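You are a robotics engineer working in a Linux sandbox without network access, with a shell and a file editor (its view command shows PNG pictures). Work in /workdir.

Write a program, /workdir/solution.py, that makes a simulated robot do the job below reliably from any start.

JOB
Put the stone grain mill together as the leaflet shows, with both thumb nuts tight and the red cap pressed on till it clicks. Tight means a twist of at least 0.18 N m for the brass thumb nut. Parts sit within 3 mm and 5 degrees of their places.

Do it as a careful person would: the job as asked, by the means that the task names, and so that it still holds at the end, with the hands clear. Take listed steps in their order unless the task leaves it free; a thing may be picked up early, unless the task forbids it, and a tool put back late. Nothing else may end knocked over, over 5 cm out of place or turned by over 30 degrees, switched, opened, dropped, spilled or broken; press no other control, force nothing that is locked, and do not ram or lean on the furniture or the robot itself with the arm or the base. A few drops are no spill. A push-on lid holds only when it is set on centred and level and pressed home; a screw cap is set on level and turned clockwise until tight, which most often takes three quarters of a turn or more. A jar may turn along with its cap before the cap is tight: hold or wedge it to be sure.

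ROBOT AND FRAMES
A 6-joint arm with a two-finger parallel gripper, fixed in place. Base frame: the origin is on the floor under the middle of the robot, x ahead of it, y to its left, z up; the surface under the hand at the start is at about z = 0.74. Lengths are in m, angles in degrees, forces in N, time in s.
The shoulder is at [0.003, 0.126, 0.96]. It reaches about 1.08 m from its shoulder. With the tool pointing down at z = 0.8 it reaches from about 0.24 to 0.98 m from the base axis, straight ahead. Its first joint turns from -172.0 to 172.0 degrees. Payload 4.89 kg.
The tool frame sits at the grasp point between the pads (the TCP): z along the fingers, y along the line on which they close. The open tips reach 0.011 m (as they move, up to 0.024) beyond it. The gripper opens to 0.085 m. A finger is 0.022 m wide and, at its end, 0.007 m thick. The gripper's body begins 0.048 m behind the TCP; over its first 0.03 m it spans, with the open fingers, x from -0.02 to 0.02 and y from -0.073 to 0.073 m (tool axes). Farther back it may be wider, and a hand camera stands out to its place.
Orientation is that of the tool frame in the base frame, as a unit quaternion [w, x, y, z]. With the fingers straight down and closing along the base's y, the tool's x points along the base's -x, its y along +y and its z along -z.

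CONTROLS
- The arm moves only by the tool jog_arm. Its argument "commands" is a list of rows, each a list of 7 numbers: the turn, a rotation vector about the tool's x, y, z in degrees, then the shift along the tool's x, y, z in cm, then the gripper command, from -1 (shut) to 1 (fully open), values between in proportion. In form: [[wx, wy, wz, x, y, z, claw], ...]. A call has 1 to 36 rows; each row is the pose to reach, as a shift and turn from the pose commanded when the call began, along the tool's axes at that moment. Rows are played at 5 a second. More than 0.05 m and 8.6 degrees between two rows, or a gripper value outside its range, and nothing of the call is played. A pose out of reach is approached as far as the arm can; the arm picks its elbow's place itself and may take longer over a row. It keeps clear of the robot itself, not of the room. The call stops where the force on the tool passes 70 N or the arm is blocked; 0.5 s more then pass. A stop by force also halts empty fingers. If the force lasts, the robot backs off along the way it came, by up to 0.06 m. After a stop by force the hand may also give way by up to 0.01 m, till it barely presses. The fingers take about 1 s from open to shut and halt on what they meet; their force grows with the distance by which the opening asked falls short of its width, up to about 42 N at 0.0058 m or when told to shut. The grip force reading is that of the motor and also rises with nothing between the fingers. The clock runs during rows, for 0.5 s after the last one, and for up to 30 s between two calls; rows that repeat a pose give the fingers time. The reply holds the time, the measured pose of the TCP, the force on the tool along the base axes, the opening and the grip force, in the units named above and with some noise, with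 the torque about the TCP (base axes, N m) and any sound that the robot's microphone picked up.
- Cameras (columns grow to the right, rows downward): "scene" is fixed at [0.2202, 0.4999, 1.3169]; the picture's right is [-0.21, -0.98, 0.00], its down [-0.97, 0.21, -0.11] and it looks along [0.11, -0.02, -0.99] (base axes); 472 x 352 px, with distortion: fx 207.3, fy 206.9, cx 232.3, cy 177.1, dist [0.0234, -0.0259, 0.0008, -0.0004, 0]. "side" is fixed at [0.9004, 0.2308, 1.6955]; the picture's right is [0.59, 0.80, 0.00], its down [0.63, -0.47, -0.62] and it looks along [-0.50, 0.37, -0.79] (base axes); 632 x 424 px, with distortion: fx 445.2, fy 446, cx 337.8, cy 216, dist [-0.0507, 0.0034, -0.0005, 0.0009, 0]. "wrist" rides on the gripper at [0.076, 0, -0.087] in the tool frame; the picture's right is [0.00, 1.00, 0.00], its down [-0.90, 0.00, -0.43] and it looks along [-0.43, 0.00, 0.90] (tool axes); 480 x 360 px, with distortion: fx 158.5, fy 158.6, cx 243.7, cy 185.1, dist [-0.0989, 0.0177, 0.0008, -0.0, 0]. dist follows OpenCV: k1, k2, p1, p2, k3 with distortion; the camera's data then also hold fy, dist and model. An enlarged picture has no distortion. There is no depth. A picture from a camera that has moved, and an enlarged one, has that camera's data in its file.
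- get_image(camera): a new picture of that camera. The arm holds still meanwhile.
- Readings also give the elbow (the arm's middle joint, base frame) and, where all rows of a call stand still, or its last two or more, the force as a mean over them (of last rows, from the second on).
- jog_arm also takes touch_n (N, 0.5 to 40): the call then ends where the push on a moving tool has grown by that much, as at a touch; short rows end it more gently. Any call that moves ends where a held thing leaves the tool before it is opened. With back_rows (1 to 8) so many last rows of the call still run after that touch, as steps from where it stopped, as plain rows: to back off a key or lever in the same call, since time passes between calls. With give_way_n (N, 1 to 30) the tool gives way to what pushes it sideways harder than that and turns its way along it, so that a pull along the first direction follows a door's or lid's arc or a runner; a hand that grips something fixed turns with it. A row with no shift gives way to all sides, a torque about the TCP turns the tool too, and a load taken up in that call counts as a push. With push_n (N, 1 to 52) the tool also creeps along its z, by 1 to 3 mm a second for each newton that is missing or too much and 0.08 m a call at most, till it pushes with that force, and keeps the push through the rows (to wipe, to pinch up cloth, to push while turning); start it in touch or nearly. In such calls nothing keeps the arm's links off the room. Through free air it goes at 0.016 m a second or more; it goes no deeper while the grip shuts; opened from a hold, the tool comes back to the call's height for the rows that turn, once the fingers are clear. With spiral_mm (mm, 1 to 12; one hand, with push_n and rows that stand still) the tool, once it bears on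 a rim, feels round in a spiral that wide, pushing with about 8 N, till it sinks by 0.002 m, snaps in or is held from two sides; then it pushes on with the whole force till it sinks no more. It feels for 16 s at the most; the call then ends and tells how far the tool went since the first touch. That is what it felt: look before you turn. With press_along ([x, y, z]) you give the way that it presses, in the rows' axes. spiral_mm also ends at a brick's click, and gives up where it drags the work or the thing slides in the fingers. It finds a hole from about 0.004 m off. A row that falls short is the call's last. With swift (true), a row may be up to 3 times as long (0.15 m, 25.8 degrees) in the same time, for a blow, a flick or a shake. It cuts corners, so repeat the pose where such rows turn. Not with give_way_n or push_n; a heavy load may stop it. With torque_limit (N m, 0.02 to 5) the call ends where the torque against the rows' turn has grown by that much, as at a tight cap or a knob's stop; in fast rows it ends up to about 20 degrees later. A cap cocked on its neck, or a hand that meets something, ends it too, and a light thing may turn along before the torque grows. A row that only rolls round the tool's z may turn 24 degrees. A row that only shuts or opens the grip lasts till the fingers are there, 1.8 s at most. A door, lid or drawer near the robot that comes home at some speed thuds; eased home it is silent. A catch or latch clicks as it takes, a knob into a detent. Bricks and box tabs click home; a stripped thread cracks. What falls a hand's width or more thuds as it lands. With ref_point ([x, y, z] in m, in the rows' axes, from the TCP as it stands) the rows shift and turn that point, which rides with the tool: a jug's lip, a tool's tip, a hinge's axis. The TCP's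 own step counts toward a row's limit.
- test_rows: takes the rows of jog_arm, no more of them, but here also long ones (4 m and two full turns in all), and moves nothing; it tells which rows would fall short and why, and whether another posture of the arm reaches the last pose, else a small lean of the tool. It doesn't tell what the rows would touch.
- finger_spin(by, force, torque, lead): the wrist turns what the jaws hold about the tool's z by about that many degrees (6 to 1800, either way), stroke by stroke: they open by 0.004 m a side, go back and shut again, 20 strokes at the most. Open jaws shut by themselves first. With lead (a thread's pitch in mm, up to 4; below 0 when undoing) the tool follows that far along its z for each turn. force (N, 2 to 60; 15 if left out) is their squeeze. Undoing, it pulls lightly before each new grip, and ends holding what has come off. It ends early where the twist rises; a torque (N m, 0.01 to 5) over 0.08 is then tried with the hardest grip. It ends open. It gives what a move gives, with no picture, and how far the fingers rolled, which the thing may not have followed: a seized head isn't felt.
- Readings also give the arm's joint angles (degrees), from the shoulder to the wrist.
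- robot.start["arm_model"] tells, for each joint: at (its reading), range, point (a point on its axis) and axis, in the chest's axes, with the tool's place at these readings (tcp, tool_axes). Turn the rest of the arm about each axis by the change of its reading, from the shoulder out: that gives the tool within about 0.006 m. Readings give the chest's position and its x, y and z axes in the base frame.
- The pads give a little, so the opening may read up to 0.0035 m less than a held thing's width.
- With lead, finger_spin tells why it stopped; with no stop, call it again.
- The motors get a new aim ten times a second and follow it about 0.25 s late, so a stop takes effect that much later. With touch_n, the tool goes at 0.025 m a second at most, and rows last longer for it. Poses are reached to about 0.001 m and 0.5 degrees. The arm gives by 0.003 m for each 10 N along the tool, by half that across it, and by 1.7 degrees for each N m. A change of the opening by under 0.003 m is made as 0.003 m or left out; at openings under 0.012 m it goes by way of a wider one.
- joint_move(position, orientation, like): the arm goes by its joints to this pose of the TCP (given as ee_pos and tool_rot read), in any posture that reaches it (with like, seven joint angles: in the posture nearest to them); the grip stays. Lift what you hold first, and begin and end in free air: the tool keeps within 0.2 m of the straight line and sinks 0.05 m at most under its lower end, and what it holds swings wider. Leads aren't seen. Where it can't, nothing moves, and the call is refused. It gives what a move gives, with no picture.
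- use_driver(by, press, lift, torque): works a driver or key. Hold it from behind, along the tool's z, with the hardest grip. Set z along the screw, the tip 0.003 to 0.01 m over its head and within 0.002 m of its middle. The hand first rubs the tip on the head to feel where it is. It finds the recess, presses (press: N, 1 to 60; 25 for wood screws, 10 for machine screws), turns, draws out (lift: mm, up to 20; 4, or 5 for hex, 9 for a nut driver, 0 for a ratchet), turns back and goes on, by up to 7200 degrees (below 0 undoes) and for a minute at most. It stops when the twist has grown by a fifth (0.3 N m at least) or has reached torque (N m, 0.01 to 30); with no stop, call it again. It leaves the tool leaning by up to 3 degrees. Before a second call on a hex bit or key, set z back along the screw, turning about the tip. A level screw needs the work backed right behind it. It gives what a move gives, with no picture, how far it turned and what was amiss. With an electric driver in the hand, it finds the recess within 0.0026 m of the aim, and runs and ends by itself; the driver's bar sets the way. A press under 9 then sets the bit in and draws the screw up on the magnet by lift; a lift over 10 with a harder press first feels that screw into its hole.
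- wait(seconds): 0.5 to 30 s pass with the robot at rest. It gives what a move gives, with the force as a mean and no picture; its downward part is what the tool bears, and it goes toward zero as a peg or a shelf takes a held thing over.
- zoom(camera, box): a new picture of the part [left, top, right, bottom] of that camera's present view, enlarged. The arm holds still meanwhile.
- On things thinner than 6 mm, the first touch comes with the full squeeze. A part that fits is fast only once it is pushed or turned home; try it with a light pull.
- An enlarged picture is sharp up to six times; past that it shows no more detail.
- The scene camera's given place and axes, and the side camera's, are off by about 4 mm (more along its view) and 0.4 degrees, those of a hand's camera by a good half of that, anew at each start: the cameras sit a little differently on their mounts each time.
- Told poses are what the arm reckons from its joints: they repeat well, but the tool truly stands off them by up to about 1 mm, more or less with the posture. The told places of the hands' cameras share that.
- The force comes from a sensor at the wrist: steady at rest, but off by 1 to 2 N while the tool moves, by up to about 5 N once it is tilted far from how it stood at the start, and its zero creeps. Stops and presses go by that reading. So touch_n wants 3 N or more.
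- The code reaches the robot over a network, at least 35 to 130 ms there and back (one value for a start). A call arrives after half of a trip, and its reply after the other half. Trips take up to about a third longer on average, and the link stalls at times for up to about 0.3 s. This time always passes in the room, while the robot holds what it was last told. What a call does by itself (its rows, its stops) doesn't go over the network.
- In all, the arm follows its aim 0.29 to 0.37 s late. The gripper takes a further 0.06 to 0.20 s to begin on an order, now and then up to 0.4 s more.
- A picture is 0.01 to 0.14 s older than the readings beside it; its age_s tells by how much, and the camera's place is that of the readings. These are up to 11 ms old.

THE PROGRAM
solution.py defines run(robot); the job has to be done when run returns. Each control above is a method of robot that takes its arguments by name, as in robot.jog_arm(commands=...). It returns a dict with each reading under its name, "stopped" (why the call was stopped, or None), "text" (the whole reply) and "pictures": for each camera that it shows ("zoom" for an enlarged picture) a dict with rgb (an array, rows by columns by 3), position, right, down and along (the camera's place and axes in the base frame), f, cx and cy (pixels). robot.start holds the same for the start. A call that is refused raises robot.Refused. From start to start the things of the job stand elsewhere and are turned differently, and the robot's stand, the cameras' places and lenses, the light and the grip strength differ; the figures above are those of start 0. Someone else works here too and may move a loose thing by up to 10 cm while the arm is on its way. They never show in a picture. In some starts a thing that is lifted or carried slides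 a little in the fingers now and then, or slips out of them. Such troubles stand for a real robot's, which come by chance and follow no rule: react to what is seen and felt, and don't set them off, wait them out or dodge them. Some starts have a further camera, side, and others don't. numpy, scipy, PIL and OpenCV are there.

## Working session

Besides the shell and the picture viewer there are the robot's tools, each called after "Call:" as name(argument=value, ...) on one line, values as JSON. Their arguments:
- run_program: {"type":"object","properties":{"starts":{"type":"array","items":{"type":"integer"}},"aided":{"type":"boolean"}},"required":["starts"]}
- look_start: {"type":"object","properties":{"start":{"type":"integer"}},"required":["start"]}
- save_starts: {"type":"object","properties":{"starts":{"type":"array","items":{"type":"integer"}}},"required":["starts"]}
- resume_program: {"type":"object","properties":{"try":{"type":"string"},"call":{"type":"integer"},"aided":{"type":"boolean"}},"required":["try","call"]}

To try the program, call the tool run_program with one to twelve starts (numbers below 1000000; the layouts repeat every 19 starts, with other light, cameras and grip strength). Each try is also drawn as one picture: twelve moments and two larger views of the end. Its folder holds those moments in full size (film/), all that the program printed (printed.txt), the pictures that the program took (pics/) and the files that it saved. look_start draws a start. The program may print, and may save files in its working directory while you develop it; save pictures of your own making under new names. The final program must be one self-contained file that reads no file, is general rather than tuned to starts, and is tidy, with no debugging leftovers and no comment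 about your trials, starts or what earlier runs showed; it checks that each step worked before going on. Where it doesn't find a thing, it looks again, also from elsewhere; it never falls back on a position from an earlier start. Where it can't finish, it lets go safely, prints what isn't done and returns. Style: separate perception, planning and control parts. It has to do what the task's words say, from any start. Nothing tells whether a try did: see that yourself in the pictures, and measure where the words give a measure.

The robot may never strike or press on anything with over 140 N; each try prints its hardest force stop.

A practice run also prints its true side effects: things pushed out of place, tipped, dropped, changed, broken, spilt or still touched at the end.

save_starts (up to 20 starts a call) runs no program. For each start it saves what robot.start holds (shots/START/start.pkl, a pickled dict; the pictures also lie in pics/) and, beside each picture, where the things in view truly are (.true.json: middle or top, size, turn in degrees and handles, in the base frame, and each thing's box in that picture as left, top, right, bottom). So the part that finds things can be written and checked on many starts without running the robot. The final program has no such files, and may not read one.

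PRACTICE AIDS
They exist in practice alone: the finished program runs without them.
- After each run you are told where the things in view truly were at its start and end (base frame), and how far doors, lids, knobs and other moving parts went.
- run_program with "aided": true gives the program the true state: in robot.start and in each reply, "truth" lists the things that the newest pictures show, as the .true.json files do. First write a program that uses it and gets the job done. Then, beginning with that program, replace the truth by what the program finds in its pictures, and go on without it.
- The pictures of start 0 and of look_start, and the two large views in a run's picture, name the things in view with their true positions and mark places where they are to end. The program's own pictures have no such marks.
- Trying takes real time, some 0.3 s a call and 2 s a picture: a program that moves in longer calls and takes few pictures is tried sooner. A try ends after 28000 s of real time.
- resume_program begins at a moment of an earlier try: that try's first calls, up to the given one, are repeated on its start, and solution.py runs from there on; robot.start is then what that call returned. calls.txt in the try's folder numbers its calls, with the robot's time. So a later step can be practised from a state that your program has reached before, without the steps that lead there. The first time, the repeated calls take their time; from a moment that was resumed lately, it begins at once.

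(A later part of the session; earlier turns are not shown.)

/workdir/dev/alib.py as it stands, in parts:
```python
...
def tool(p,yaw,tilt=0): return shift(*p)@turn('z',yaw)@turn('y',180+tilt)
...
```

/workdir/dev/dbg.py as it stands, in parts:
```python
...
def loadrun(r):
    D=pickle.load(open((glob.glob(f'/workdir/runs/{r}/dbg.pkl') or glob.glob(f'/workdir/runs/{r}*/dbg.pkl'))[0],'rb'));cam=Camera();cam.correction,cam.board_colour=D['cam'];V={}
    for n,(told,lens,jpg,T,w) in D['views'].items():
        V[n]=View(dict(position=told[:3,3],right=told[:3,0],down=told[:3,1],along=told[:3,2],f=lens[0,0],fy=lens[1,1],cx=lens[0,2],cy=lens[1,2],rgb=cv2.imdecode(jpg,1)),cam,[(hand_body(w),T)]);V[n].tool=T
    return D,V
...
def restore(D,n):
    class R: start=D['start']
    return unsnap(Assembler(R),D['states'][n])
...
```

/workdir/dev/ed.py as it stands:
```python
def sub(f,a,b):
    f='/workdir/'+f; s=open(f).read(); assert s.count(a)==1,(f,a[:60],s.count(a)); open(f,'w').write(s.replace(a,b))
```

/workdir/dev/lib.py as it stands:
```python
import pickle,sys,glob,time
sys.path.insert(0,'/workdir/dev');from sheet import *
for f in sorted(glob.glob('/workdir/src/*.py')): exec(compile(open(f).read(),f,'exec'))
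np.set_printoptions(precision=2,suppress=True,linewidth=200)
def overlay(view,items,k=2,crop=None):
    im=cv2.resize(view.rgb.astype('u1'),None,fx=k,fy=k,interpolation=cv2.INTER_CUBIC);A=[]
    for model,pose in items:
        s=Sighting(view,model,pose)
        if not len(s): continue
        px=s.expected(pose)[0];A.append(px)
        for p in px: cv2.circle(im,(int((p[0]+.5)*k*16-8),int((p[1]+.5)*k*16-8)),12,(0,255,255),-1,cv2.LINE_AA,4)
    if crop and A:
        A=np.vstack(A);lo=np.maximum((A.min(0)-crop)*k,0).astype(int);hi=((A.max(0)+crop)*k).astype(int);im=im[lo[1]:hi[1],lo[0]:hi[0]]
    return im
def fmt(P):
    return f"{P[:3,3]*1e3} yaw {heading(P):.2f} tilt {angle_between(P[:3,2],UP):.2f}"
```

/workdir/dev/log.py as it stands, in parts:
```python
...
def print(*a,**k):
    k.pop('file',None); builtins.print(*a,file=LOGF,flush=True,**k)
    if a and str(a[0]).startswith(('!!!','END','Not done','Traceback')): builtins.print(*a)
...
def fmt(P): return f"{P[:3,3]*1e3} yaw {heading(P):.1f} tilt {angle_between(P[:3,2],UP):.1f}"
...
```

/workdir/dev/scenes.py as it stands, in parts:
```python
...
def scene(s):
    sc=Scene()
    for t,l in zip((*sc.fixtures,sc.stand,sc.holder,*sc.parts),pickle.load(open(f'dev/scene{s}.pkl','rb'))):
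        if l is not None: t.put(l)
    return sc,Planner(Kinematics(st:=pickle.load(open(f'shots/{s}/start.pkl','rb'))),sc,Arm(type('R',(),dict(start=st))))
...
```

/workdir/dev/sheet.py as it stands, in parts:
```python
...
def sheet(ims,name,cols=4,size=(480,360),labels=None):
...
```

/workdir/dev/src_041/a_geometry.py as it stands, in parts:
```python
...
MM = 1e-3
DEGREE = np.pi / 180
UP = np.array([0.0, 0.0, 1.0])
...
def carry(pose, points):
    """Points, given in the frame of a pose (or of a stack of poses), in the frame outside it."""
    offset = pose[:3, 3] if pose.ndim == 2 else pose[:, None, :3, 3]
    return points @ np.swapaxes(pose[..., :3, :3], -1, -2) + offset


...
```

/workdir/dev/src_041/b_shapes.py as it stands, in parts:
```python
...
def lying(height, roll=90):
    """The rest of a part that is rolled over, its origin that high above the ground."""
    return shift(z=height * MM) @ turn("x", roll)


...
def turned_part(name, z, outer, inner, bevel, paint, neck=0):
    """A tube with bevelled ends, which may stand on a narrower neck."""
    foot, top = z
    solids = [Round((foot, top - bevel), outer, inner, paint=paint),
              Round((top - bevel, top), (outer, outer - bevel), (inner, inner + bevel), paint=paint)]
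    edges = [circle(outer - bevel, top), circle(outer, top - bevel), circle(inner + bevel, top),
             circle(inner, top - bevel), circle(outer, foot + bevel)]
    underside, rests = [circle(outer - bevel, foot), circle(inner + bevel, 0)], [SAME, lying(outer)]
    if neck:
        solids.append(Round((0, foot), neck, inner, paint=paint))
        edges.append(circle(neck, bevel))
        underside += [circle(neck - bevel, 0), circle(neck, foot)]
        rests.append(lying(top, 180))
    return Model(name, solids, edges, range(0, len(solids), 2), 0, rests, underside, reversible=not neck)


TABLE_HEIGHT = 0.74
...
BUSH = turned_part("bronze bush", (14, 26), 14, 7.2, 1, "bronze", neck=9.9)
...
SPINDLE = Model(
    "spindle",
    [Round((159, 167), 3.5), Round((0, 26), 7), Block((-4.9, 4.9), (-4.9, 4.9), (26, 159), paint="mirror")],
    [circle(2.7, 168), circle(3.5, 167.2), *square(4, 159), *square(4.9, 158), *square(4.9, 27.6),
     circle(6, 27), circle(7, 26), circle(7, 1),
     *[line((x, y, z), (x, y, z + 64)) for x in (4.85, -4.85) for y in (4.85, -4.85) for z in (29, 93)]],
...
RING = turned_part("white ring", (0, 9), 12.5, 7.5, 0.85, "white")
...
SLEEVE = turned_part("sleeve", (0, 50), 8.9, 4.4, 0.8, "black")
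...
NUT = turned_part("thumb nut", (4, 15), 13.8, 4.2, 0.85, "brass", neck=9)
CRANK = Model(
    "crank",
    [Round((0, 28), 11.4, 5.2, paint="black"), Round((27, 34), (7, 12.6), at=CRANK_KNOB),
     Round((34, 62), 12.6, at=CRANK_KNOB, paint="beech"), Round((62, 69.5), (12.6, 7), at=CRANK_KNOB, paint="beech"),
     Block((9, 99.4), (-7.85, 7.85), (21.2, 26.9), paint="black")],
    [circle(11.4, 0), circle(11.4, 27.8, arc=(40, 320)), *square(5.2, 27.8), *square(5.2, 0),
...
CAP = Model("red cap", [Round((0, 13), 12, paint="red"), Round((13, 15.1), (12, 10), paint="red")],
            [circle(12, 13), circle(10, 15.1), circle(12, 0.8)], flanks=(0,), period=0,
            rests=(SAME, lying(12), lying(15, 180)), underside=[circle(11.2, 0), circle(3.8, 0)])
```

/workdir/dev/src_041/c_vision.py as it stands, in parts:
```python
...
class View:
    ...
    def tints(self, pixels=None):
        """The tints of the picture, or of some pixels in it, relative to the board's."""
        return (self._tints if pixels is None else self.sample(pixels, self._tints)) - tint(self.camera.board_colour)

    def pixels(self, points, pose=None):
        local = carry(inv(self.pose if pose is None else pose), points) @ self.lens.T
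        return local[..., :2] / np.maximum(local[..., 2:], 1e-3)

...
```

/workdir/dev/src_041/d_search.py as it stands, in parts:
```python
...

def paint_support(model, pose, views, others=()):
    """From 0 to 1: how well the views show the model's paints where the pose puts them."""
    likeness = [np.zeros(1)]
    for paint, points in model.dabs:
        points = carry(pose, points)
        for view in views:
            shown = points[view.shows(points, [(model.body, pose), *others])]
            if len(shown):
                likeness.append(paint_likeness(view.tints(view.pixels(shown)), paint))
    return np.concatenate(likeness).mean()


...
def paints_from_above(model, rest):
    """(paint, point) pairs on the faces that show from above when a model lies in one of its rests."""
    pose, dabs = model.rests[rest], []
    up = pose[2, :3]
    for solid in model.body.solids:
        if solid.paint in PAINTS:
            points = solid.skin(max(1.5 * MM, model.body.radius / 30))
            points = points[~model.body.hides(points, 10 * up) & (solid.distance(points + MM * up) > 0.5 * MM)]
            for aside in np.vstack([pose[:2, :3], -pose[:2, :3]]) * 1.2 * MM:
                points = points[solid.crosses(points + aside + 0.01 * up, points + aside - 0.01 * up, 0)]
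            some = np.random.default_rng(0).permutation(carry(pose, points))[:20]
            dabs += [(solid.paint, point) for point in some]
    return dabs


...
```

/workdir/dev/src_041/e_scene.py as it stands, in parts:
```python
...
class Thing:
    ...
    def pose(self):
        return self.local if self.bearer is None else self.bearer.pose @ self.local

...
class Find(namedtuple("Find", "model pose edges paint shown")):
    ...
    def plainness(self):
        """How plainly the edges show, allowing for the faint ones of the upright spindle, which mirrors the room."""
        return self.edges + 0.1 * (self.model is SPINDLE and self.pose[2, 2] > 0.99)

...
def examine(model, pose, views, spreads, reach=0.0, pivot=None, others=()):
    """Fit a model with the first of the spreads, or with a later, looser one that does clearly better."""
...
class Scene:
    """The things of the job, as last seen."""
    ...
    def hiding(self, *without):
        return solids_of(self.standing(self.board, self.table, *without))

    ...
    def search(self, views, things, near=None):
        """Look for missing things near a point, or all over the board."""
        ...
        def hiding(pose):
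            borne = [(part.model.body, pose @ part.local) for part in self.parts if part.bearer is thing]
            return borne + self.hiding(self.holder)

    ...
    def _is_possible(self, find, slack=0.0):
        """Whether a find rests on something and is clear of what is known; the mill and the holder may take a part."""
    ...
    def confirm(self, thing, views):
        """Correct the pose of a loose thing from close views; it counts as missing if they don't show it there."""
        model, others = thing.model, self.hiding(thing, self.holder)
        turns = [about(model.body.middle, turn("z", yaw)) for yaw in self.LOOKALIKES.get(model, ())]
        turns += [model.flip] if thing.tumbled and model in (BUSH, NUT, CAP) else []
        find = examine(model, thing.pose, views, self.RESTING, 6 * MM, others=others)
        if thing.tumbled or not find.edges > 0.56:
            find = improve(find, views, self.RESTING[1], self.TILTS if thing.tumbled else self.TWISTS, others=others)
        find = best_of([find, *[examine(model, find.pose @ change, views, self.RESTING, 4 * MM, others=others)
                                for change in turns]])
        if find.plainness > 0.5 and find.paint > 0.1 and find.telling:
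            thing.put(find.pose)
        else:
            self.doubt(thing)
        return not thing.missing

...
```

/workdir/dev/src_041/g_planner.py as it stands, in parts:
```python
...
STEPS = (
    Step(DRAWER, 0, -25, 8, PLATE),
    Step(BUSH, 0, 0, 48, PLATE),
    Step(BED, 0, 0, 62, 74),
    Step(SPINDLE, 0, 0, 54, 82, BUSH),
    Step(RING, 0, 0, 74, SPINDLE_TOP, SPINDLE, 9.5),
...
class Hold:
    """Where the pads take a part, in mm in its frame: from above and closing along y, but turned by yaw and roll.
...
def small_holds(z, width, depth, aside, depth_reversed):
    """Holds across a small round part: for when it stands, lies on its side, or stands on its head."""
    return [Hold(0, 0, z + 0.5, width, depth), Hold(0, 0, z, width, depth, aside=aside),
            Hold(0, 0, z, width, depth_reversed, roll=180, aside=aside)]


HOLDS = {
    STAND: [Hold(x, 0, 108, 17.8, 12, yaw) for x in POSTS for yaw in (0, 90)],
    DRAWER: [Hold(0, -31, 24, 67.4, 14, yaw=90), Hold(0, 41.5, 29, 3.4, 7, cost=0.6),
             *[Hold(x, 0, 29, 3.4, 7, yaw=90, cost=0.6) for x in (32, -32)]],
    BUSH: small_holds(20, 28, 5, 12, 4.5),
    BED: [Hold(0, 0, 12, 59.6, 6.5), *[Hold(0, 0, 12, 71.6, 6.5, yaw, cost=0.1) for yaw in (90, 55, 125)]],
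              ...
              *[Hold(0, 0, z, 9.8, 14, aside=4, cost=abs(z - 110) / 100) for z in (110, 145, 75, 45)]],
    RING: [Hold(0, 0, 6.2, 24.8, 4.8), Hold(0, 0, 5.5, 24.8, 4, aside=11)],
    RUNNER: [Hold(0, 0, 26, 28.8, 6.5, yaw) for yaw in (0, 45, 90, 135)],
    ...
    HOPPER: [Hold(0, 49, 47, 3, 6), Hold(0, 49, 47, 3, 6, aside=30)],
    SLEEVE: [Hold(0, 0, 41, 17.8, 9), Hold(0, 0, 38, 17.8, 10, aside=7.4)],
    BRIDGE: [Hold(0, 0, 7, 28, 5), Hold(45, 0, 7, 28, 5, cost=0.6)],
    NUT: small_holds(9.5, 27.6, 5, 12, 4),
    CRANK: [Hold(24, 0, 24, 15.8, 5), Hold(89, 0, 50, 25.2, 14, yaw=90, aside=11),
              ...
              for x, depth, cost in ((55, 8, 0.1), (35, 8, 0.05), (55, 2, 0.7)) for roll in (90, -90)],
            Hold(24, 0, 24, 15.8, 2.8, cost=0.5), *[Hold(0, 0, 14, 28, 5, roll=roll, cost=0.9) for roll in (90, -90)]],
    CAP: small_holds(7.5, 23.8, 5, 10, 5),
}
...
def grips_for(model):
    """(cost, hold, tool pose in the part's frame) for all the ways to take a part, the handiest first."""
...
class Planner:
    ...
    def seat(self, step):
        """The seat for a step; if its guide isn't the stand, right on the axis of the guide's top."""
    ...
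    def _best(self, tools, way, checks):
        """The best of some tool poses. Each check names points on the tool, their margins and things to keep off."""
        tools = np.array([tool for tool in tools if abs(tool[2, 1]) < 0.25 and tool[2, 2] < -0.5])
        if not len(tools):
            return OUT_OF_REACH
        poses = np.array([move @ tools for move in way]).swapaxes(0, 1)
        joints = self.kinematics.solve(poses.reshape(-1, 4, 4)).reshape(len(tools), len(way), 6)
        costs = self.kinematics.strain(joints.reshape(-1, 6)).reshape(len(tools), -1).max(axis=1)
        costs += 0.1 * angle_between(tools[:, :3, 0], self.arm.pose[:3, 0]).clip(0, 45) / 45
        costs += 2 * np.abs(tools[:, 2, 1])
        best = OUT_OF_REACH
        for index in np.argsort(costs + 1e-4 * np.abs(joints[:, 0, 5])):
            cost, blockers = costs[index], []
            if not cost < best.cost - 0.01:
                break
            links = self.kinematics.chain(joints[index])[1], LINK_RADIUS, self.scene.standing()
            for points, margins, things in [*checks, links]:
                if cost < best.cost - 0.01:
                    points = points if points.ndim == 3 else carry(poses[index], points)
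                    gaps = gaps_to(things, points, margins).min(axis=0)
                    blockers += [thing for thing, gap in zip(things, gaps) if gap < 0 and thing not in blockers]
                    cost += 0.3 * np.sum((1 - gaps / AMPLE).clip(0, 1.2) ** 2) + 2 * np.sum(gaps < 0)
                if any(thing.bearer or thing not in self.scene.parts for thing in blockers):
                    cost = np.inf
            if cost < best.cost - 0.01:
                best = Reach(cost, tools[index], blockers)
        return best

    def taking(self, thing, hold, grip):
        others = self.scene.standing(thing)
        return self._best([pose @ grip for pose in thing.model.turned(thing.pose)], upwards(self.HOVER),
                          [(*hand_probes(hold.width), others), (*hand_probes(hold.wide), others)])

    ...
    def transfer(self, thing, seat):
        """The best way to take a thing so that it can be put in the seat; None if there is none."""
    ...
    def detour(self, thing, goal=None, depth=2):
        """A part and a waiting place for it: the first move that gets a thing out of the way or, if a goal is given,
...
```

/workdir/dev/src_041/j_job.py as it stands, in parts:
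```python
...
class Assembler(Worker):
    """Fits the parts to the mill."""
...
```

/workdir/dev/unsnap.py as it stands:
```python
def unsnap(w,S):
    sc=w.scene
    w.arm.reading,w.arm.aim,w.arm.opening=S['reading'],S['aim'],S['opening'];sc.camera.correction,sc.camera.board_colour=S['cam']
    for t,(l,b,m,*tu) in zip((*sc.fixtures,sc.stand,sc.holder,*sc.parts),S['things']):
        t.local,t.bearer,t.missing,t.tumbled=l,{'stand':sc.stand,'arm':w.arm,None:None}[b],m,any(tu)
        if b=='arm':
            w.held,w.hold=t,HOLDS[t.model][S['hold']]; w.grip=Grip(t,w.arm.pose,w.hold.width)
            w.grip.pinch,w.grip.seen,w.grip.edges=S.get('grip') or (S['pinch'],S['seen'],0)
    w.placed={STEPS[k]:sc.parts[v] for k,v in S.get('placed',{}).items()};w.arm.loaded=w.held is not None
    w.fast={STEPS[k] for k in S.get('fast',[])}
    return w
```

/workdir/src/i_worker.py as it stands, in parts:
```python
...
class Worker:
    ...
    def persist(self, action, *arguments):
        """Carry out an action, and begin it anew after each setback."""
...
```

View /workdir/m1.png

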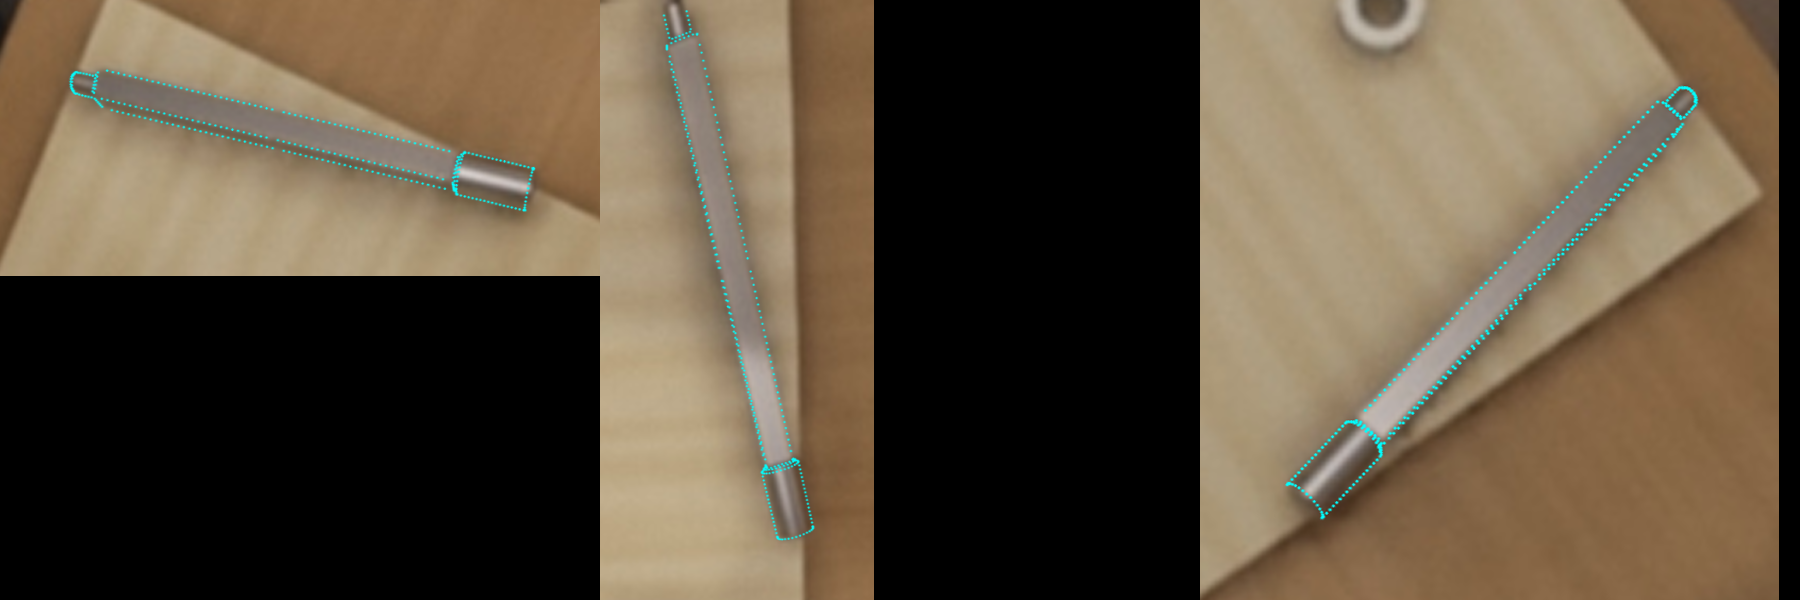

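```bash
cd /workdir; cat > /tmp/e.py <<'E'
exec(open('/workdir/dev/ed.py').read())
sub('src/d_search.py','''def paint_support(model''','''def shown_paint(paint, pose):
    """Polished steel mirrors the wood round it while it stands upright, and else the grey ceiling."""
    return "steel" if paint == "mirror" and pose[2, 2] < 0.95 else paint


def paint_support(model''')
sub('src/d_search.py','''view.tints(view.pixels(shown)), paint))''','''view.tints(view.pixels(shown)), shown_paint(paint, pose)))''')
sub('src/d_search.py','''dabs += [(solid.paint, point)''','''dabs += [(shown_paint(solid.paint, pose), point)''')
sub('src/e_scene.py','''faint ones of the upright spindle, which mirrors the room."""
        return self.edges + 0.1 * (self.model is SPINDLE and self.pose[2, 2] > 0.99)''','''faint ones of the spindle, which mirrors the room."""
        return self.edges + 0.1 * (self.model is SPINDLE)''')
sub('src/e_scene.py','''model in (BUSH, NUT, CAP) else''','''model in (BUSH, SPINDLE, NUT, CAP) else''')
sub('src/g_planner.py','''abs(tool[2, 1]) < 0.25''','''abs(tool[2, 1]) < 0.3''')
sub('src/g_planner.py','''HOLDS = {
''','''def by_ends(length, rolls=(90,)):
    """Holds on the two ends of a round part that lies on its side where it can't be taken across."""
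    return [Hold(0, 0, length / 2, length, 5, roll=roll, cost=0.9) for roll in rolls]


HOLDS = {
''')
sub('src/g_planner.py','''small_holds(20, 28, 5, 12, 4.5),''','''small_holds(20, 28, 5, 12, 4.5) + by_ends(26),''')
sub('src/g_planner.py','''Hold(0, 0, 5.5, 24.8, 4, aside=11)],''','''Hold(0, 0, 5.5, 24.8, 4, aside=11), *by_ends(9)],''')
sub('src/g_planner.py','''Hold(0, 0, 38, 17.8, 10, aside=7.4)],''','''Hold(0, 0, 38, 17.8, 10, aside=7.4), *by_ends(50)],''')
sub('src/g_planner.py','''small_holds(9.5, 27.6, 5, 12, 4),''','''small_holds(9.5, 27.6, 5, 12, 4) + by_ends(15),''')
sub('src/g_planner.py','''small_holds(7.5, 23.8, 5, 10, 5),''','''small_holds(7.5, 23.8, 5, 10, 5) + by_ends(15),''')
sub('src/g_planner.py','''*[Hold(0, 0, 14, 28, 5, roll=roll, cost=0.9) for roll in (90, -90)]],''','''*by_ends(28, (90, -90))],''')
E
python3 /tmp/e.py; cat > dev/t204.py <<'E'
exec(open('/workdir/dev/dbg.py').read().split("if __name__")[0])
print({m.name:sum(1 for o in grips_for(m) if o[1] is HOLDS[m][-1]) for m in (BUSH,RING,SLEEVE,NUT,CAP,CRANK)})
D,V=loadrun('043_start201')
A=restore(D,190);S=A.scene
th=[t for t in S.parts if t.model is SPINDLE][0]
last=th.middle*[1,1,0]+S.ground*UP
S.search([V[n] for n in (193,195,197)],[th],last); print(th.missing,fmt(th.pose),th.middle)
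pl=A.planner;t=time.time();m=pl.transfer(th,pl.seat(STEPS[3]));print(m and m[:2],time.time()-t)
m=pl.detour(th,pl.seat(STEPS[3]));print(m and fmt(m[1].poses[0]),time.time()-t)
D,V=loadrun('043_start211')
A=restore(D,103);S=A.scene
th=[t for t in S.parts if t.model is BUSH][0]
last=th.middle*[1,1,0]+S.ground*UP
S.search([V[n] for n in (106,108,110)],[th],last); print(th.missing,fmt(th.pose),th.middle)
pl=A.planner;t=time.time();m=pl.detour(th,pl.seat(STEPS[1]));print(m and (m[0].model.name,fmt(m[1].poses[0])),time.time()-t)
for cost,hold,grip in grips_for(BUSH):
    if hold is HOLDS[BUSH][-1]:
        r=pl.taking(th,hold,grip);print(cost,r.cost,[b.model.name for b in r.blockers])
E
python3 dev/t204.py
```

```text
{'bronze bush': 11, 'white ring': 11, 'sleeve': 11, 'thumb nut': 11, 'red cap': 11, 'crank': 22}
False [ 64.31 597.88 760.24] yaw 11.36 tilt 91.45 [0.08 0.52 0.76]
(np.float64(1.671310986108916), <__main__.Hold object at 0x7fe2c44f3490>) 0.0940396785736084
[142.21 719.63 757.16] yaw 0.11 tilt 0.30 0.21904397010803223
False [392.89 532.94 950.  ] yaw -149.02 tilt 90.07 [0.39 0.54 0.95]
('bronze bush', '[429.37 444.04 765.99] yaw 45.00 tilt 90.00') 3.001070022583008
0.9 0.10251417149456683 []
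0.98 0.10251417149456687 []
1.06 0.10251417149456683 []
1.06 0.10251417149456687 []
1.15 0.10251417149456687 []
1.22 0.10251417149456685 []
1.22 0.10251417149456687 []
1.3 0.10251417149456687 []
1.38 0.10251417149456687 []
1.4 0.10251417149456686 []
1.6600000000000001 0.10251417149456687 []
```

```bash
cd /workdir; cat > dev/t205.py <<'E'
exec(open('/workdir/dev/dbg.py').read().split("if __name__")[0])
D,V=loadrun('043_start211')
A=restore(D,103);S=A.scene
th=[t for t in S.parts if t.model is BUSH][0]
print(th.middle,th.tumbled,th.missing)
last=th.middle*[1,1,0]+S.ground*UP
_f=Scene._finds;F=[]
def f_(s,*a): r=_f(s,*a);F.extend(r);return r
Scene._finds=f_
views=[V[n] for n in (106,108,110)]
S.search(views,[th],last)
G=[f for f in sorted(F,key=lambda f:-f.score) if f.sure][:12]
S2=restore(D,103).scene
for f in G: print(carry(f.pose,BUSH.body.middle)*1e3,fmt(f.pose),'e%.2f p%.2f s%.2f'%f[2:],S2._is_possible(f))
sheet([overlay(v,[(BUSH,th.pose)],k=2) for v in views],'/workdir/m1.png',cols=3,size=(600,450))
E
python3 dev/t205.py
```

```text
[0.21 0.55 0.81] True True
[131.74 575.74 796.13] [131.72 575.72 783.13] yaw -26.98 tilt 0.09 e0.63 p0.58 s0.49 False
[131.74 575.74 796.13] [131.72 575.72 783.13] yaw -26.98 tilt 0.09 e0.63 p0.58 s0.49 False
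[ 47.97 619.57 769.38] [ 52.47 618.84 781.56] yaw -8.83 tilt 159.45 e0.64 p0.52 s1.16 False
[ 47.96 619.43 769.41] [ 52.62 619.15 781.55] yaw -0.40 tilt 158.95 e0.64 p0.52 s1.16 False
[ 47.71 620.39 760.76] [ 47.72 620.39 747.76] yaw 0.25 tilt 0.04 e0.61 p0.51 s0.87 False
[ 45.66 620.69 754.86] [ 45.66 620.69 741.86] yaw -4.38 tilt 0.02 e0.57 p0.53 s0.87 False
[131.34 574.38 784.34] [129.68 574.49 771.45] yaw -51.41 tilt 7.35 e0.61 p0.35 s0.42 False
[132.17 575.09 795.68] [134.85 576.27 808.35] yaw 25.32 tilt 167.03 e0.63 p0.30 s0.43 False
[ 47.27 619.5  759.16] [ 47.04 618.89 746.18] yaw 20.77 tilt 2.87 e0.56 p0.52 s0.87 False
[132.32 574.97 783.01] [132.3  574.94 770.01] yaw -28.78 tilt 0.15 e0.60 p0.33 s0.44 False
[132.27 574.97 796.29] [132.3  575.01 809.29] yaw -28.00 tilt 179.74 e0.61 p0.27 s0.41 False
[132.27 574.97 796.29] [132.3  575.01 809.29] yaw -28.00 tilt 179.74 e0.61 p0.27 s0.41 False
```

```bash
cd /workdir; cat >> dev/t205.py <<'E'
print('near true')
for f in sorted(F,key=lambda f:-f.score):
    m=carry(f.pose,BUSH.body.middle)
    if norm(m-[.214,.526,.765])<.012 or f.sure and S2._is_possible(f): print(m*1e3,fmt(f.pose),'e%.2f p%.2f s%.2f'%f[2:],S2._is_possible(f))
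P=[P for n,name,P,_,vs in D['ov'] if name=='bronze bush' and n==110][-1]
print(examine(BUSH,P,views,S.RESTING,4*MM,others=S2.hiding(S2.holder))[2:])
E
python3 dev/t205.py | sed -n '/near true/,$p'
```

```text
near true
[211.24 523.67 759.95] [208.54 521.27 772.43] yaw 8.01 tilt 163.85 e0.48 p0.56 s1.16 True
[211.3  523.1  758.34] [208.59 520.32 770.75] yaw -0.62 tilt 162.59 e0.48 p0.55 s1.16 True
[386.19 544.08 949.98] [392.89 532.94 950.  ] yaw -149.02 tilt 90.07 e0.52 p0.37 s0.74 True
[213.97 522.04 754.6 ] [201.32 519.04 754.54] yaw 103.34 tilt 89.71 e0.46 p0.52 s1.01 True
[212.99 526.61 762.28] [213.   526.58 749.28] yaw 0.08 tilt 0.13 e0.42 p0.53 s0.83 True
(0.6424674559038911, np.float64(0.6418355035913779), 0.84)
```

View /workdir/m1.png

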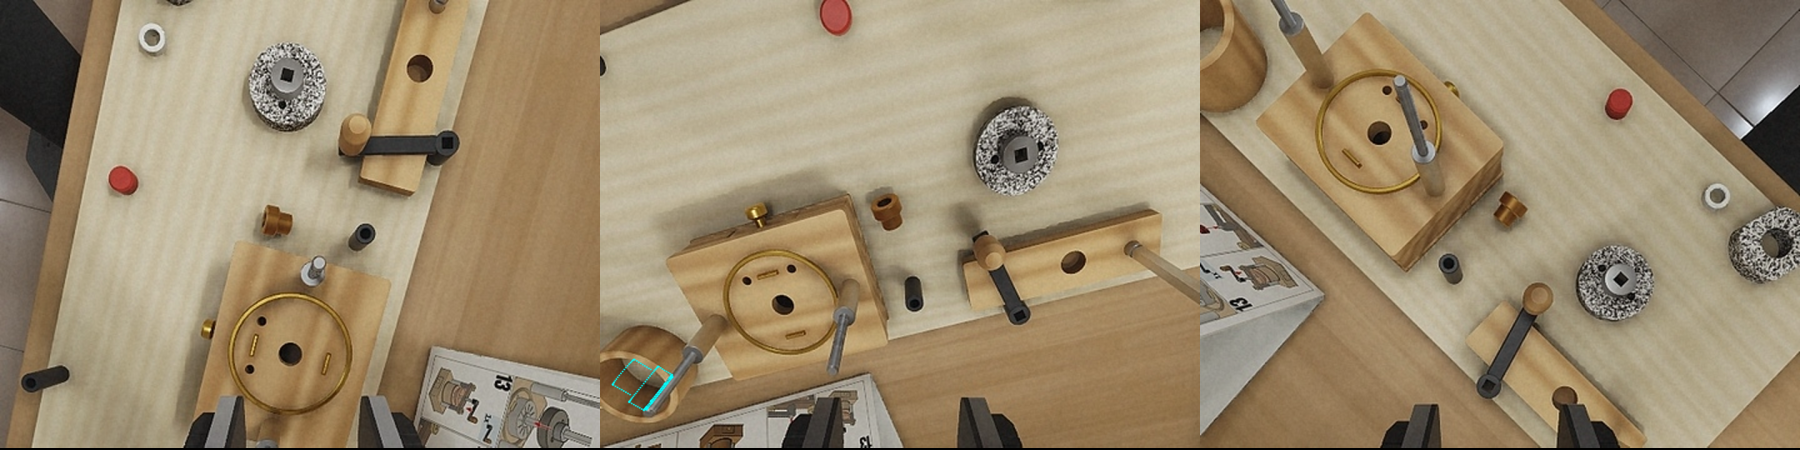

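```bash
cd /workdir; cat > dev/rests.py <<'E'
import glob,re,collections,numpy as np
T=collections.defaultdict(list)
for f in sorted(glob.glob('/workdir/runs/*/log.txt')):
    seen=set()
    for name,m,yaw,tilt,tr in re.findall(r"   (\w[\w ]*) found \[(.*?)\] yaw (\S+) tilt (\S+) cpu \d+ (\[.*\])",open(f).read()):
        tr=eval(tr);m=np.array(m.split(),float)/1e3
        if not tr or name=='stand': continue
        c,t=min(tr,key=lambda x:np.linalg.norm((x[0]-m)[:2]))
        if (name,tuple(c)) in seen: continue
        seen.add((name,tuple(c)))
        ok=np.linalg.norm((c-m)[:2])<.008 and min(abs(t-float(tilt)),abs(180-t-float(tilt)) if name in('sleeve','white ring','casing') else 99)<12
        T[name].append((t,'' if ok else '!'))
for k,v in T.items(): print(k,dict(sorted(collections.Counter(v).items())).__repr__().replace("'",'').replace(', )',')'))
E
python3 dev/rests.py
```

```text
white ring {(0): 6, (0, !): 1}
hopper {(0): 8}
bronze bush {(0): 8, (35, !): 1, (74): 1, (180): 1}
runner stone {(0): 9, (0, !): 1}
crank {(0): 1, (3): 3, (30, !): 1, (87): 3, (89): 1, (107): 2}
flour catcher {(0): 8}
bed stone {(0): 20, (19): 1, (20): 1}
casing {(0): 10, (90): 1}
sleeve {(0): 4, (0, !): 3, (90): 4, (90, !): 2, (109): 1}
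bridge bar {(0): 6, (17): 1, (19): 1}
thumb nut {(0): 10, (0, !): 2, (86): 1, (133, !): 1, (180): 4, (180, !): 5}
spindle {(0, !): 1, (55): 1, (55, !): 1, (91, !): 1}
red cap {(0): 3}
```

```bash
cd /workdir; cat > /tmp/e.py <<'E'
exec(open('/workdir/dev/ed.py').read())
sub('src/b_shapes.py','''        rests.append(lying(top, 180))
''','''        rests.append(lying(top, 180))
    if 2 * foot > top:
        rests.append(lying(neck - bevel / 2, np.arctan2(foot, outer - neck) / DEGREE))
''')
sub('src/b_shapes.py','''"""A tube with bevelled ends, which may stand on a narrower neck."""''','''"""A tube with bevelled ends, which may stand on a narrower neck; a long neck may touch the ground as it lies."""''')
E
python3 /tmp/e.py; awk 'length>120' src/*.py; python3 dev/t204.py | sed -n '5,$p'
cat > dev/x12.py <<'E'

def _run(spy):
    w=Assembler(spy)
    rng=np.random.default_rng(int(spy.start['pictures']['wrist']['rgb'].sum()));RNG.append(rng)
    PLAN[w.scene.parts[3]]=int(rng.integers(9,30))
    try:
        w.persist(w.survey)
        for i in (1,3): w.persist(w.do,STEPS[i])
    except Setback as s: print('Not done',s)
    w.persist(w.withdraw)
E
```

```text
False [212.49 538.76 761.05] yaw 4.57 tilt 73.81 [0.21 0.53 0.76]
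('bronze bush', '[429.37 444.04 765.99] yaw 45.00 tilt 90.00') 4.985170125961304
0.9 inf []
0.98 1.0930885694498218 []
1.06 inf []
1.06 1.32418355794731 []
1.15 1.4531474855543602 []
1.22 inf []
1.22 1.0656847884198073 []
1.3 0.9817864358102641 []
1.38 0.994921508695827 []
1.4 inf []
1.6600000000000001 inf []
```

```bash
cd /workdir; ls; ls dev; ls runs | tail -15; cat dev/build.sh; cat dev/x11.py; cat dev/x12.py; cat dev/resume.py
```

```text
all_truth.txt
dev
m1.png
m2.png
m3.png
pics
runs
shots
solution.py
src
start0
alib.py
base.py
build.sh
cal2.pkl
cal4.pkl
cal_all.pkl
dbg.py
dims.py
dims3.py
ed.py
fit0.py
kin.py
leaf_all.pkl
lib.py
log.py
mosaic.py
old_b_models.py
rests.py
resume.py
scene0.pkl
scene1.pkl
scene10.pkl
scene11.pkl
scene12.pkl
scene13.pkl
scene14.pkl
scene15.pkl
scene16.pkl
scene17.pkl
scene18.pkl
scene2.pkl
scene3.pkl
scene4.pkl
scene5.pkl
scene6.pkl
scene7.pkl
scene8.pkl
scene9.pkl
scenes.py
searches.py
sheet.py
src_023
src_026
src_027
src_028
src_031
src_034
src_035
src_039
src_041
surveys.py
t183.py
t201.py
t202.py
t203.py
t204.py
t205.py
t_board.py
t_board2.py
t_c1.py
t_c2.py
t_c3.py
t_c4.py
t_c5.py
t_cal.py
t_dims1.py
t_dims2.py
t_edges.py
t_fallen.py
t_fetch.py
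t_find.py
t_grip.py
t_hand.py
t_hand2.py
t_kin.py
t_l.py
t_leaf.py
t_map.py
t_nan.py
t_ortho.py
t_paint.py
t_plan.py
t_plan2.py
t_plan3.py
t_plan4.py
t_scene.py
t_show.py
t_show2.py
t_stand.py
t_stats.py
t_world.py
tab.py
truths.py
unsnap.py
x1.py
x10.py
x11.py
x12.py
x2.py
x3.py
x4.py
x5.py
x6.py
x7.py
x8.py
x9.py
042_start1016
042_start1017
042_start1018
043_start201
043_start202
043_start203
043_start204
043_start205
043_start206
043_start207
043_start208
043_start209
043_start210
043_start211
043_start212
#!/bin/bash
# usage: build.sh [extra dev files...]
cd /workdir; cat src/*.py "$@" > solution.py; python3 -c "import ast;ast.parse(open('solution.py').read())"; wc -l solution.py

# forced drops while carrying
RNG=[];PLAN={};LEFT=[None]
_g=Worker.grasp
def g_(w,thing,seat):
    _g(w,thing,seat)
    if not RNG:
        RNG.append(np.random.default_rng(int(w.arm.robot.start['pictures']['wrist']['rgb'].sum())))
        for i in RNG[0].choice(15,3,replace=False): PLAN[w.scene.parts[i]]=int(RNG[0].integers(3,30))
    LEFT[0]=PLAN.pop(thing,None)
Worker.grasp=g_
_f=Arm.follow
def f_(a,poses,rest=2,**guard):
    if a.loaded and LEFT[0] is not None and len(poses):
        if len(poses)<LEFT[0]: LEFT[0]-=len(poses)
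        else:
            k=LEFT[0]; LEFT[0]=None
            rows=[a._row(p) for p in poses[:k]]; a.opening=min(W.hold.width+12*MM,OPEN)
            rows+=[a._row(p) for p in (poses+poses[-1:]*3)[k:k+3]]
            a.loaded=False; a.reading=a._call('jog_arm',commands=rows); a.aim=a.pose
            print('!!! FORCED DROP',W.held.model.name,(inv(W.scene.stand.pose)@W.held.pose)[:3,3]*1e3)
            raise Dropped('forced')
    return _f(a,poses,rest,**guard)
Arm.follow=f_

def _run(spy):
    w=Assembler(spy)
    rng=np.random.default_rng(int(spy.start['pictures']['wrist']['rgb'].sum()));RNG.append(rng)
    PLAN[w.scene.parts[3]]=int(rng.integers(9,30))
    try:
        w.persist(w.survey)
        for i in (1,3): w.persist(w.do,STEPS[i])
    except Setback as s: print('Not done',s)
    w.persist(w.withdraw)
#!/usr/bin/env python3
# usage: resume.py RUN N [experiment.py]  -> solution.py that carries on from the state logged at call N
import sys,pickle,base64,glob,subprocess
run,n=sys.argv[1],int(sys.argv[2])
D=pickle.load(open(glob.glob(f'/workdir/runs/{run}*/dbg.pkl')[0],'rb'))
print(sorted(k for k in D['states'] if k!='end') if n not in D['states'] else 'ok')
import numpy as np
st={k:v for k,v in D['start'].items() if k not in('pictures','truth')}
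w=dict(D['start']['pictures']['wrist']); shape=w.pop('rgb').shape
blob=base64.b64encode(pickle.dumps((st,w,shape,D['states'][n],n)))
open('/tmp/res.py','w').write(f'''
import base64
ST,WR,SHAPE,S0,N0=pickle.loads(base64.b64decode({blob!r}))
def todo(w): return STEPS[max([STEPS.index(k) for k in w.placed],default=0):] if not w.held else [k for k in STEPS if k not in w.placed]
def experiment(w):
    for st in todo(w): w.persist(w.do,st)
def _run(spy):
    now=spy.start; spy.start={{**ST,'pictures':{{'wrist':{{**WR,'rgb':np.zeros(SHAPE,'u1')}}}}}}; spy.n=N0
    if 'truth' in now: spy.start['truth']=now['truth']
    experiment(unsnap(Assembler(spy),S0))
''')
subprocess.run(['dev/build.sh','dev/log.py','dev/unsnap.py','/tmp/res.py',*sys.argv[3:]],cwd='/workdir')
```

```bash
cd /workdir; diff -ru dev/src_041 src | head -300
```

```text
diff -ru dev/src_041/b_shapes.py src/b_shapes.py
--- dev/src_041/b_shapes.py	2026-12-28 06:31:07.696569551 +0000
+++ src/b_shapes.py	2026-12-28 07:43:30.660337840 +0000
@@ -103,7 +103,7 @@
 
 
 def turned_part(name, z, outer, inner, bevel, paint, neck=0):
-    """A tube with bevelled ends, which may stand on a narrower neck."""
+    """A tube with bevelled ends, which may stand on a narrower neck; a long neck may touch the ground as it lies."""
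     foot, top = z
     solids = [Round((foot, top - bevel), outer, inner, paint=paint),
               Round((top - bevel, top), (outer, outer - bevel), (inner, inner + bevel), paint=paint)]
@@ -115,6 +115,8 @@
         edges.append(circle(neck, bevel))
         underside += [circle(neck - bevel, 0), circle(neck, foot)]
         rests.append(lying(top, 180))
+    if 2 * foot > top:
+        rests.append(lying(neck - bevel / 2, np.arctan2(foot, outer - neck) / DEGREE))
     return Model(name, solids, edges, range(0, len(solids), 2), 0, rests, underside, reversible=not neck)
 
 
diff -ru dev/src_041/d_search.py src/d_search.py
--- dev/src_041/d_search.py	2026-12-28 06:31:07.696593751 +0000
+++ src/d_search.py	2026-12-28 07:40:31.877824146 +0000
@@ -25,6 +25,11 @@
     return 1 / (1 + (np.sum(((tints - middle) / spread) ** 2, axis=-1) / 6) ** 2)
 
 
+def shown_paint(paint, pose):
+    """Polished steel mirrors the wood round it while it stands upright, and else the grey ceiling."""
+    return "steel" if paint == "mirror" and pose[2, 2] < 0.95 else paint
+
+
 def paint_support(model, pose, views, others=()):
     """From 0 to 1: how well the views show the model's paints where the pose puts them."""
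     likeness = [np.zeros(1)]
@@ -33,7 +38,7 @@
         for view in views:
             shown = points[view.shows(points, [(model.body, pose), *others])]
             if len(shown):
-                likeness.append(paint_likeness(view.tints(view.pixels(shown)), paint))
+                likeness.append(paint_likeness(view.tints(view.pixels(shown)), shown_paint(paint, pose)))
     return np.concatenate(likeness).mean()
 
 
@@ -61,7 +66,7 @@
             for aside in np.vstack([pose[:2, :3], -pose[:2, :3]]) * 1.2 * MM:
                 points = points[solid.crosses(points + aside + 0.01 * up, points + aside - 0.01 * up, 0)]
             some = np.random.default_rng(0).permutation(carry(pose, points))[:20]
-            dabs += [(solid.paint, point) for point in some]
+            dabs += [(shown_paint(solid.paint, pose), point) for point in some]
     return dabs
 
 
diff -ru dev/src_041/e_scene.py src/e_scene.py
--- dev/src_041/e_scene.py	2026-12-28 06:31:07.696653861 +0000
+++ src/e_scene.py	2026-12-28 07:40:31.879061756 +0000
@@ -40,8 +40,8 @@
 
     @property
     def plainness(self):
-        """How plainly the edges show, allowing for the faint ones of the upright spindle, which mirrors the room."""
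-        return self.edges + 0.1 * (self.model is SPINDLE and self.pose[2, 2] > 0.99)
+        """How plainly the edges show, allowing for the faint ones of the spindle, which mirrors the room."""
+        return self.edges + 0.1 * (self.model is SPINDLE)
 
     @property
     def telling(self):
@@ -299,7 +299,7 @@
         """Correct the pose of a loose thing from close views; it counts as missing if they don't show it there."""
         model, others = thing.model, self.hiding(thing, self.holder)
         turns = [about(model.body.middle, turn("z", yaw)) for yaw in self.LOOKALIKES.get(model, ())]
-        turns += [model.flip] if thing.tumbled and model in (BUSH, NUT, CAP) else []
+        turns += [model.flip] if thing.tumbled and model in (BUSH, SPINDLE, NUT, CAP) else []
         find = examine(model, thing.pose, views, self.RESTING, 6 * MM, others=others)
         if thing.tumbled or not find.edges > 0.56:
             find = improve(find, views, self.RESTING[1], self.TILTS if thing.tumbled else self.TWISTS, others=others)
diff -ru dev/src_041/g_planner.py src/g_planner.py
--- dev/src_041/g_planner.py	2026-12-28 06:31:07.696679701 +0000
+++ src/g_planner.py	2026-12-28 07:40:31.882632256 +0000
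@@ -113,26 +113,31 @@
             Hold(0, 0, z, width, depth_reversed, roll=180, aside=aside)]
 
 
+def by_ends(length, rolls=(90,)):
+    """Holds on the two ends of a round part that lies on its side where it can't be taken across."""
+    return [Hold(0, 0, length / 2, length, 5, roll=roll, cost=0.9) for roll in rolls]
+
+
 HOLDS = {
     STAND: [Hold(x, 0, 108, 17.8, 12, yaw) for x in POSTS for yaw in (0, 90)],
     DRAWER: [Hold(0, -31, 24, 67.4, 14, yaw=90), Hold(0, 41.5, 29, 3.4, 7, cost=0.6),
              *[Hold(x, 0, 29, 3.4, 7, yaw=90, cost=0.6) for x in (32, -32)]],
-    BUSH: small_holds(20, 28, 5, 12, 4.5),
+    BUSH: small_holds(20, 28, 5, 12, 4.5) + by_ends(26),
     BED: [Hold(0, 0, 12, 59.6, 6.5), *[Hold(0, 0, 12, 71.6, 6.5, yaw, cost=0.1) for yaw in (90, 55, 125)]],
     SPINDLE: [Hold(0, 0, 145, 9.8, 14),
               *[Hold(0, 0, z, 9.8, 14, aside=4, cost=abs(z - 110) / 100) for z in (110, 145, 75, 45)]],
-    RING: [Hold(0, 0, 6.2, 24.8, 4.8), Hold(0, 0, 5.5, 24.8, 4, aside=11)],
+    RING: [Hold(0, 0, 6.2, 24.8, 4.8), Hold(0, 0, 5.5, 24.8, 4, aside=11), *by_ends(9)],
     RUNNER: [Hold(0, 0, 26, 28.8, 6.5, yaw) for yaw in (0, 45, 90, 135)],
     CASING: [Hold(0, 44.75, 50, 10, 8), Hold(0, 44.75, 50, 10, 8, aside=30)],
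     HOPPER: [Hold(0, 49, 47, 3, 6), Hold(0, 49, 47, 3, 6, aside=30)],
-    SLEEVE: [Hold(0, 0, 41, 17.8, 9), Hold(0, 0, 38, 17.8, 10, aside=7.4)],
+    SLEEVE: [Hold(0, 0, 41, 17.8, 9), Hold(0, 0, 38, 17.8, 10, aside=7.4), *by_ends(50)],
     BRIDGE: [Hold(0, 0, 7, 28, 5), Hold(45, 0, 7, 28, 5, cost=0.6)],
-    NUT: small_holds(9.5, 27.6, 5, 12, 4),
+    NUT: small_holds(9.5, 27.6, 5, 12, 4) + by_ends(15),
     CRANK: [Hold(24, 0, 24, 15.8, 5), Hold(89, 0, 50, 25.2, 14, yaw=90, aside=11),
             *[Hold(x, 0, 24, 6, depth, roll=roll, cost=cost)
               for x, depth, cost in ((55, 8, 0.1), (35, 8, 0.05), (55, 2, 0.7)) for roll in (90, -90)],
-            Hold(24, 0, 24, 15.8, 2.8, cost=0.5), *[Hold(0, 0, 14, 28, 5, roll=roll, cost=0.9) for roll in (90, -90)]],
-    CAP: small_holds(7.5, 23.8, 5, 10, 5),
+            Hold(24, 0, 24, 15.8, 2.8, cost=0.5), *by_ends(28, (90, -90))],
+    CAP: small_holds(7.5, 23.8, 5, 10, 5) + by_ends(15),
 }
 
 
@@ -191,7 +196,7 @@
 
     def _best(self, tools, way, checks):
         """The best of some tool poses. Each check names points on the tool, their margins and things to keep off."""
-        tools = np.array([tool for tool in tools if abs(tool[2, 1]) < 0.25 and tool[2, 2] < -0.5])
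+        tools = np.array([tool for tool in tools if abs(tool[2, 1]) < 0.3 and tool[2, 2] < -0.5])
         if not len(tools):
             return OUT_OF_REACH
         poses = np.array([move @ tools for move in way]).swapaxes(0, 1)
diff -ru dev/src_041/i_worker.py src/i_worker.py
--- dev/src_041/i_worker.py	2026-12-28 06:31:07.696709481 +0000
+++ src/i_worker.py	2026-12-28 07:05:52.849214526 +0000
@@ -23,6 +23,7 @@
         for _ in range(self.ATTEMPTS):
             try:
                 if self.setback:
+                    print(f"Trying again: {self.setback}.")
                     self.regroup()
                 return action(*arguments)
             except Setback as setback:
```

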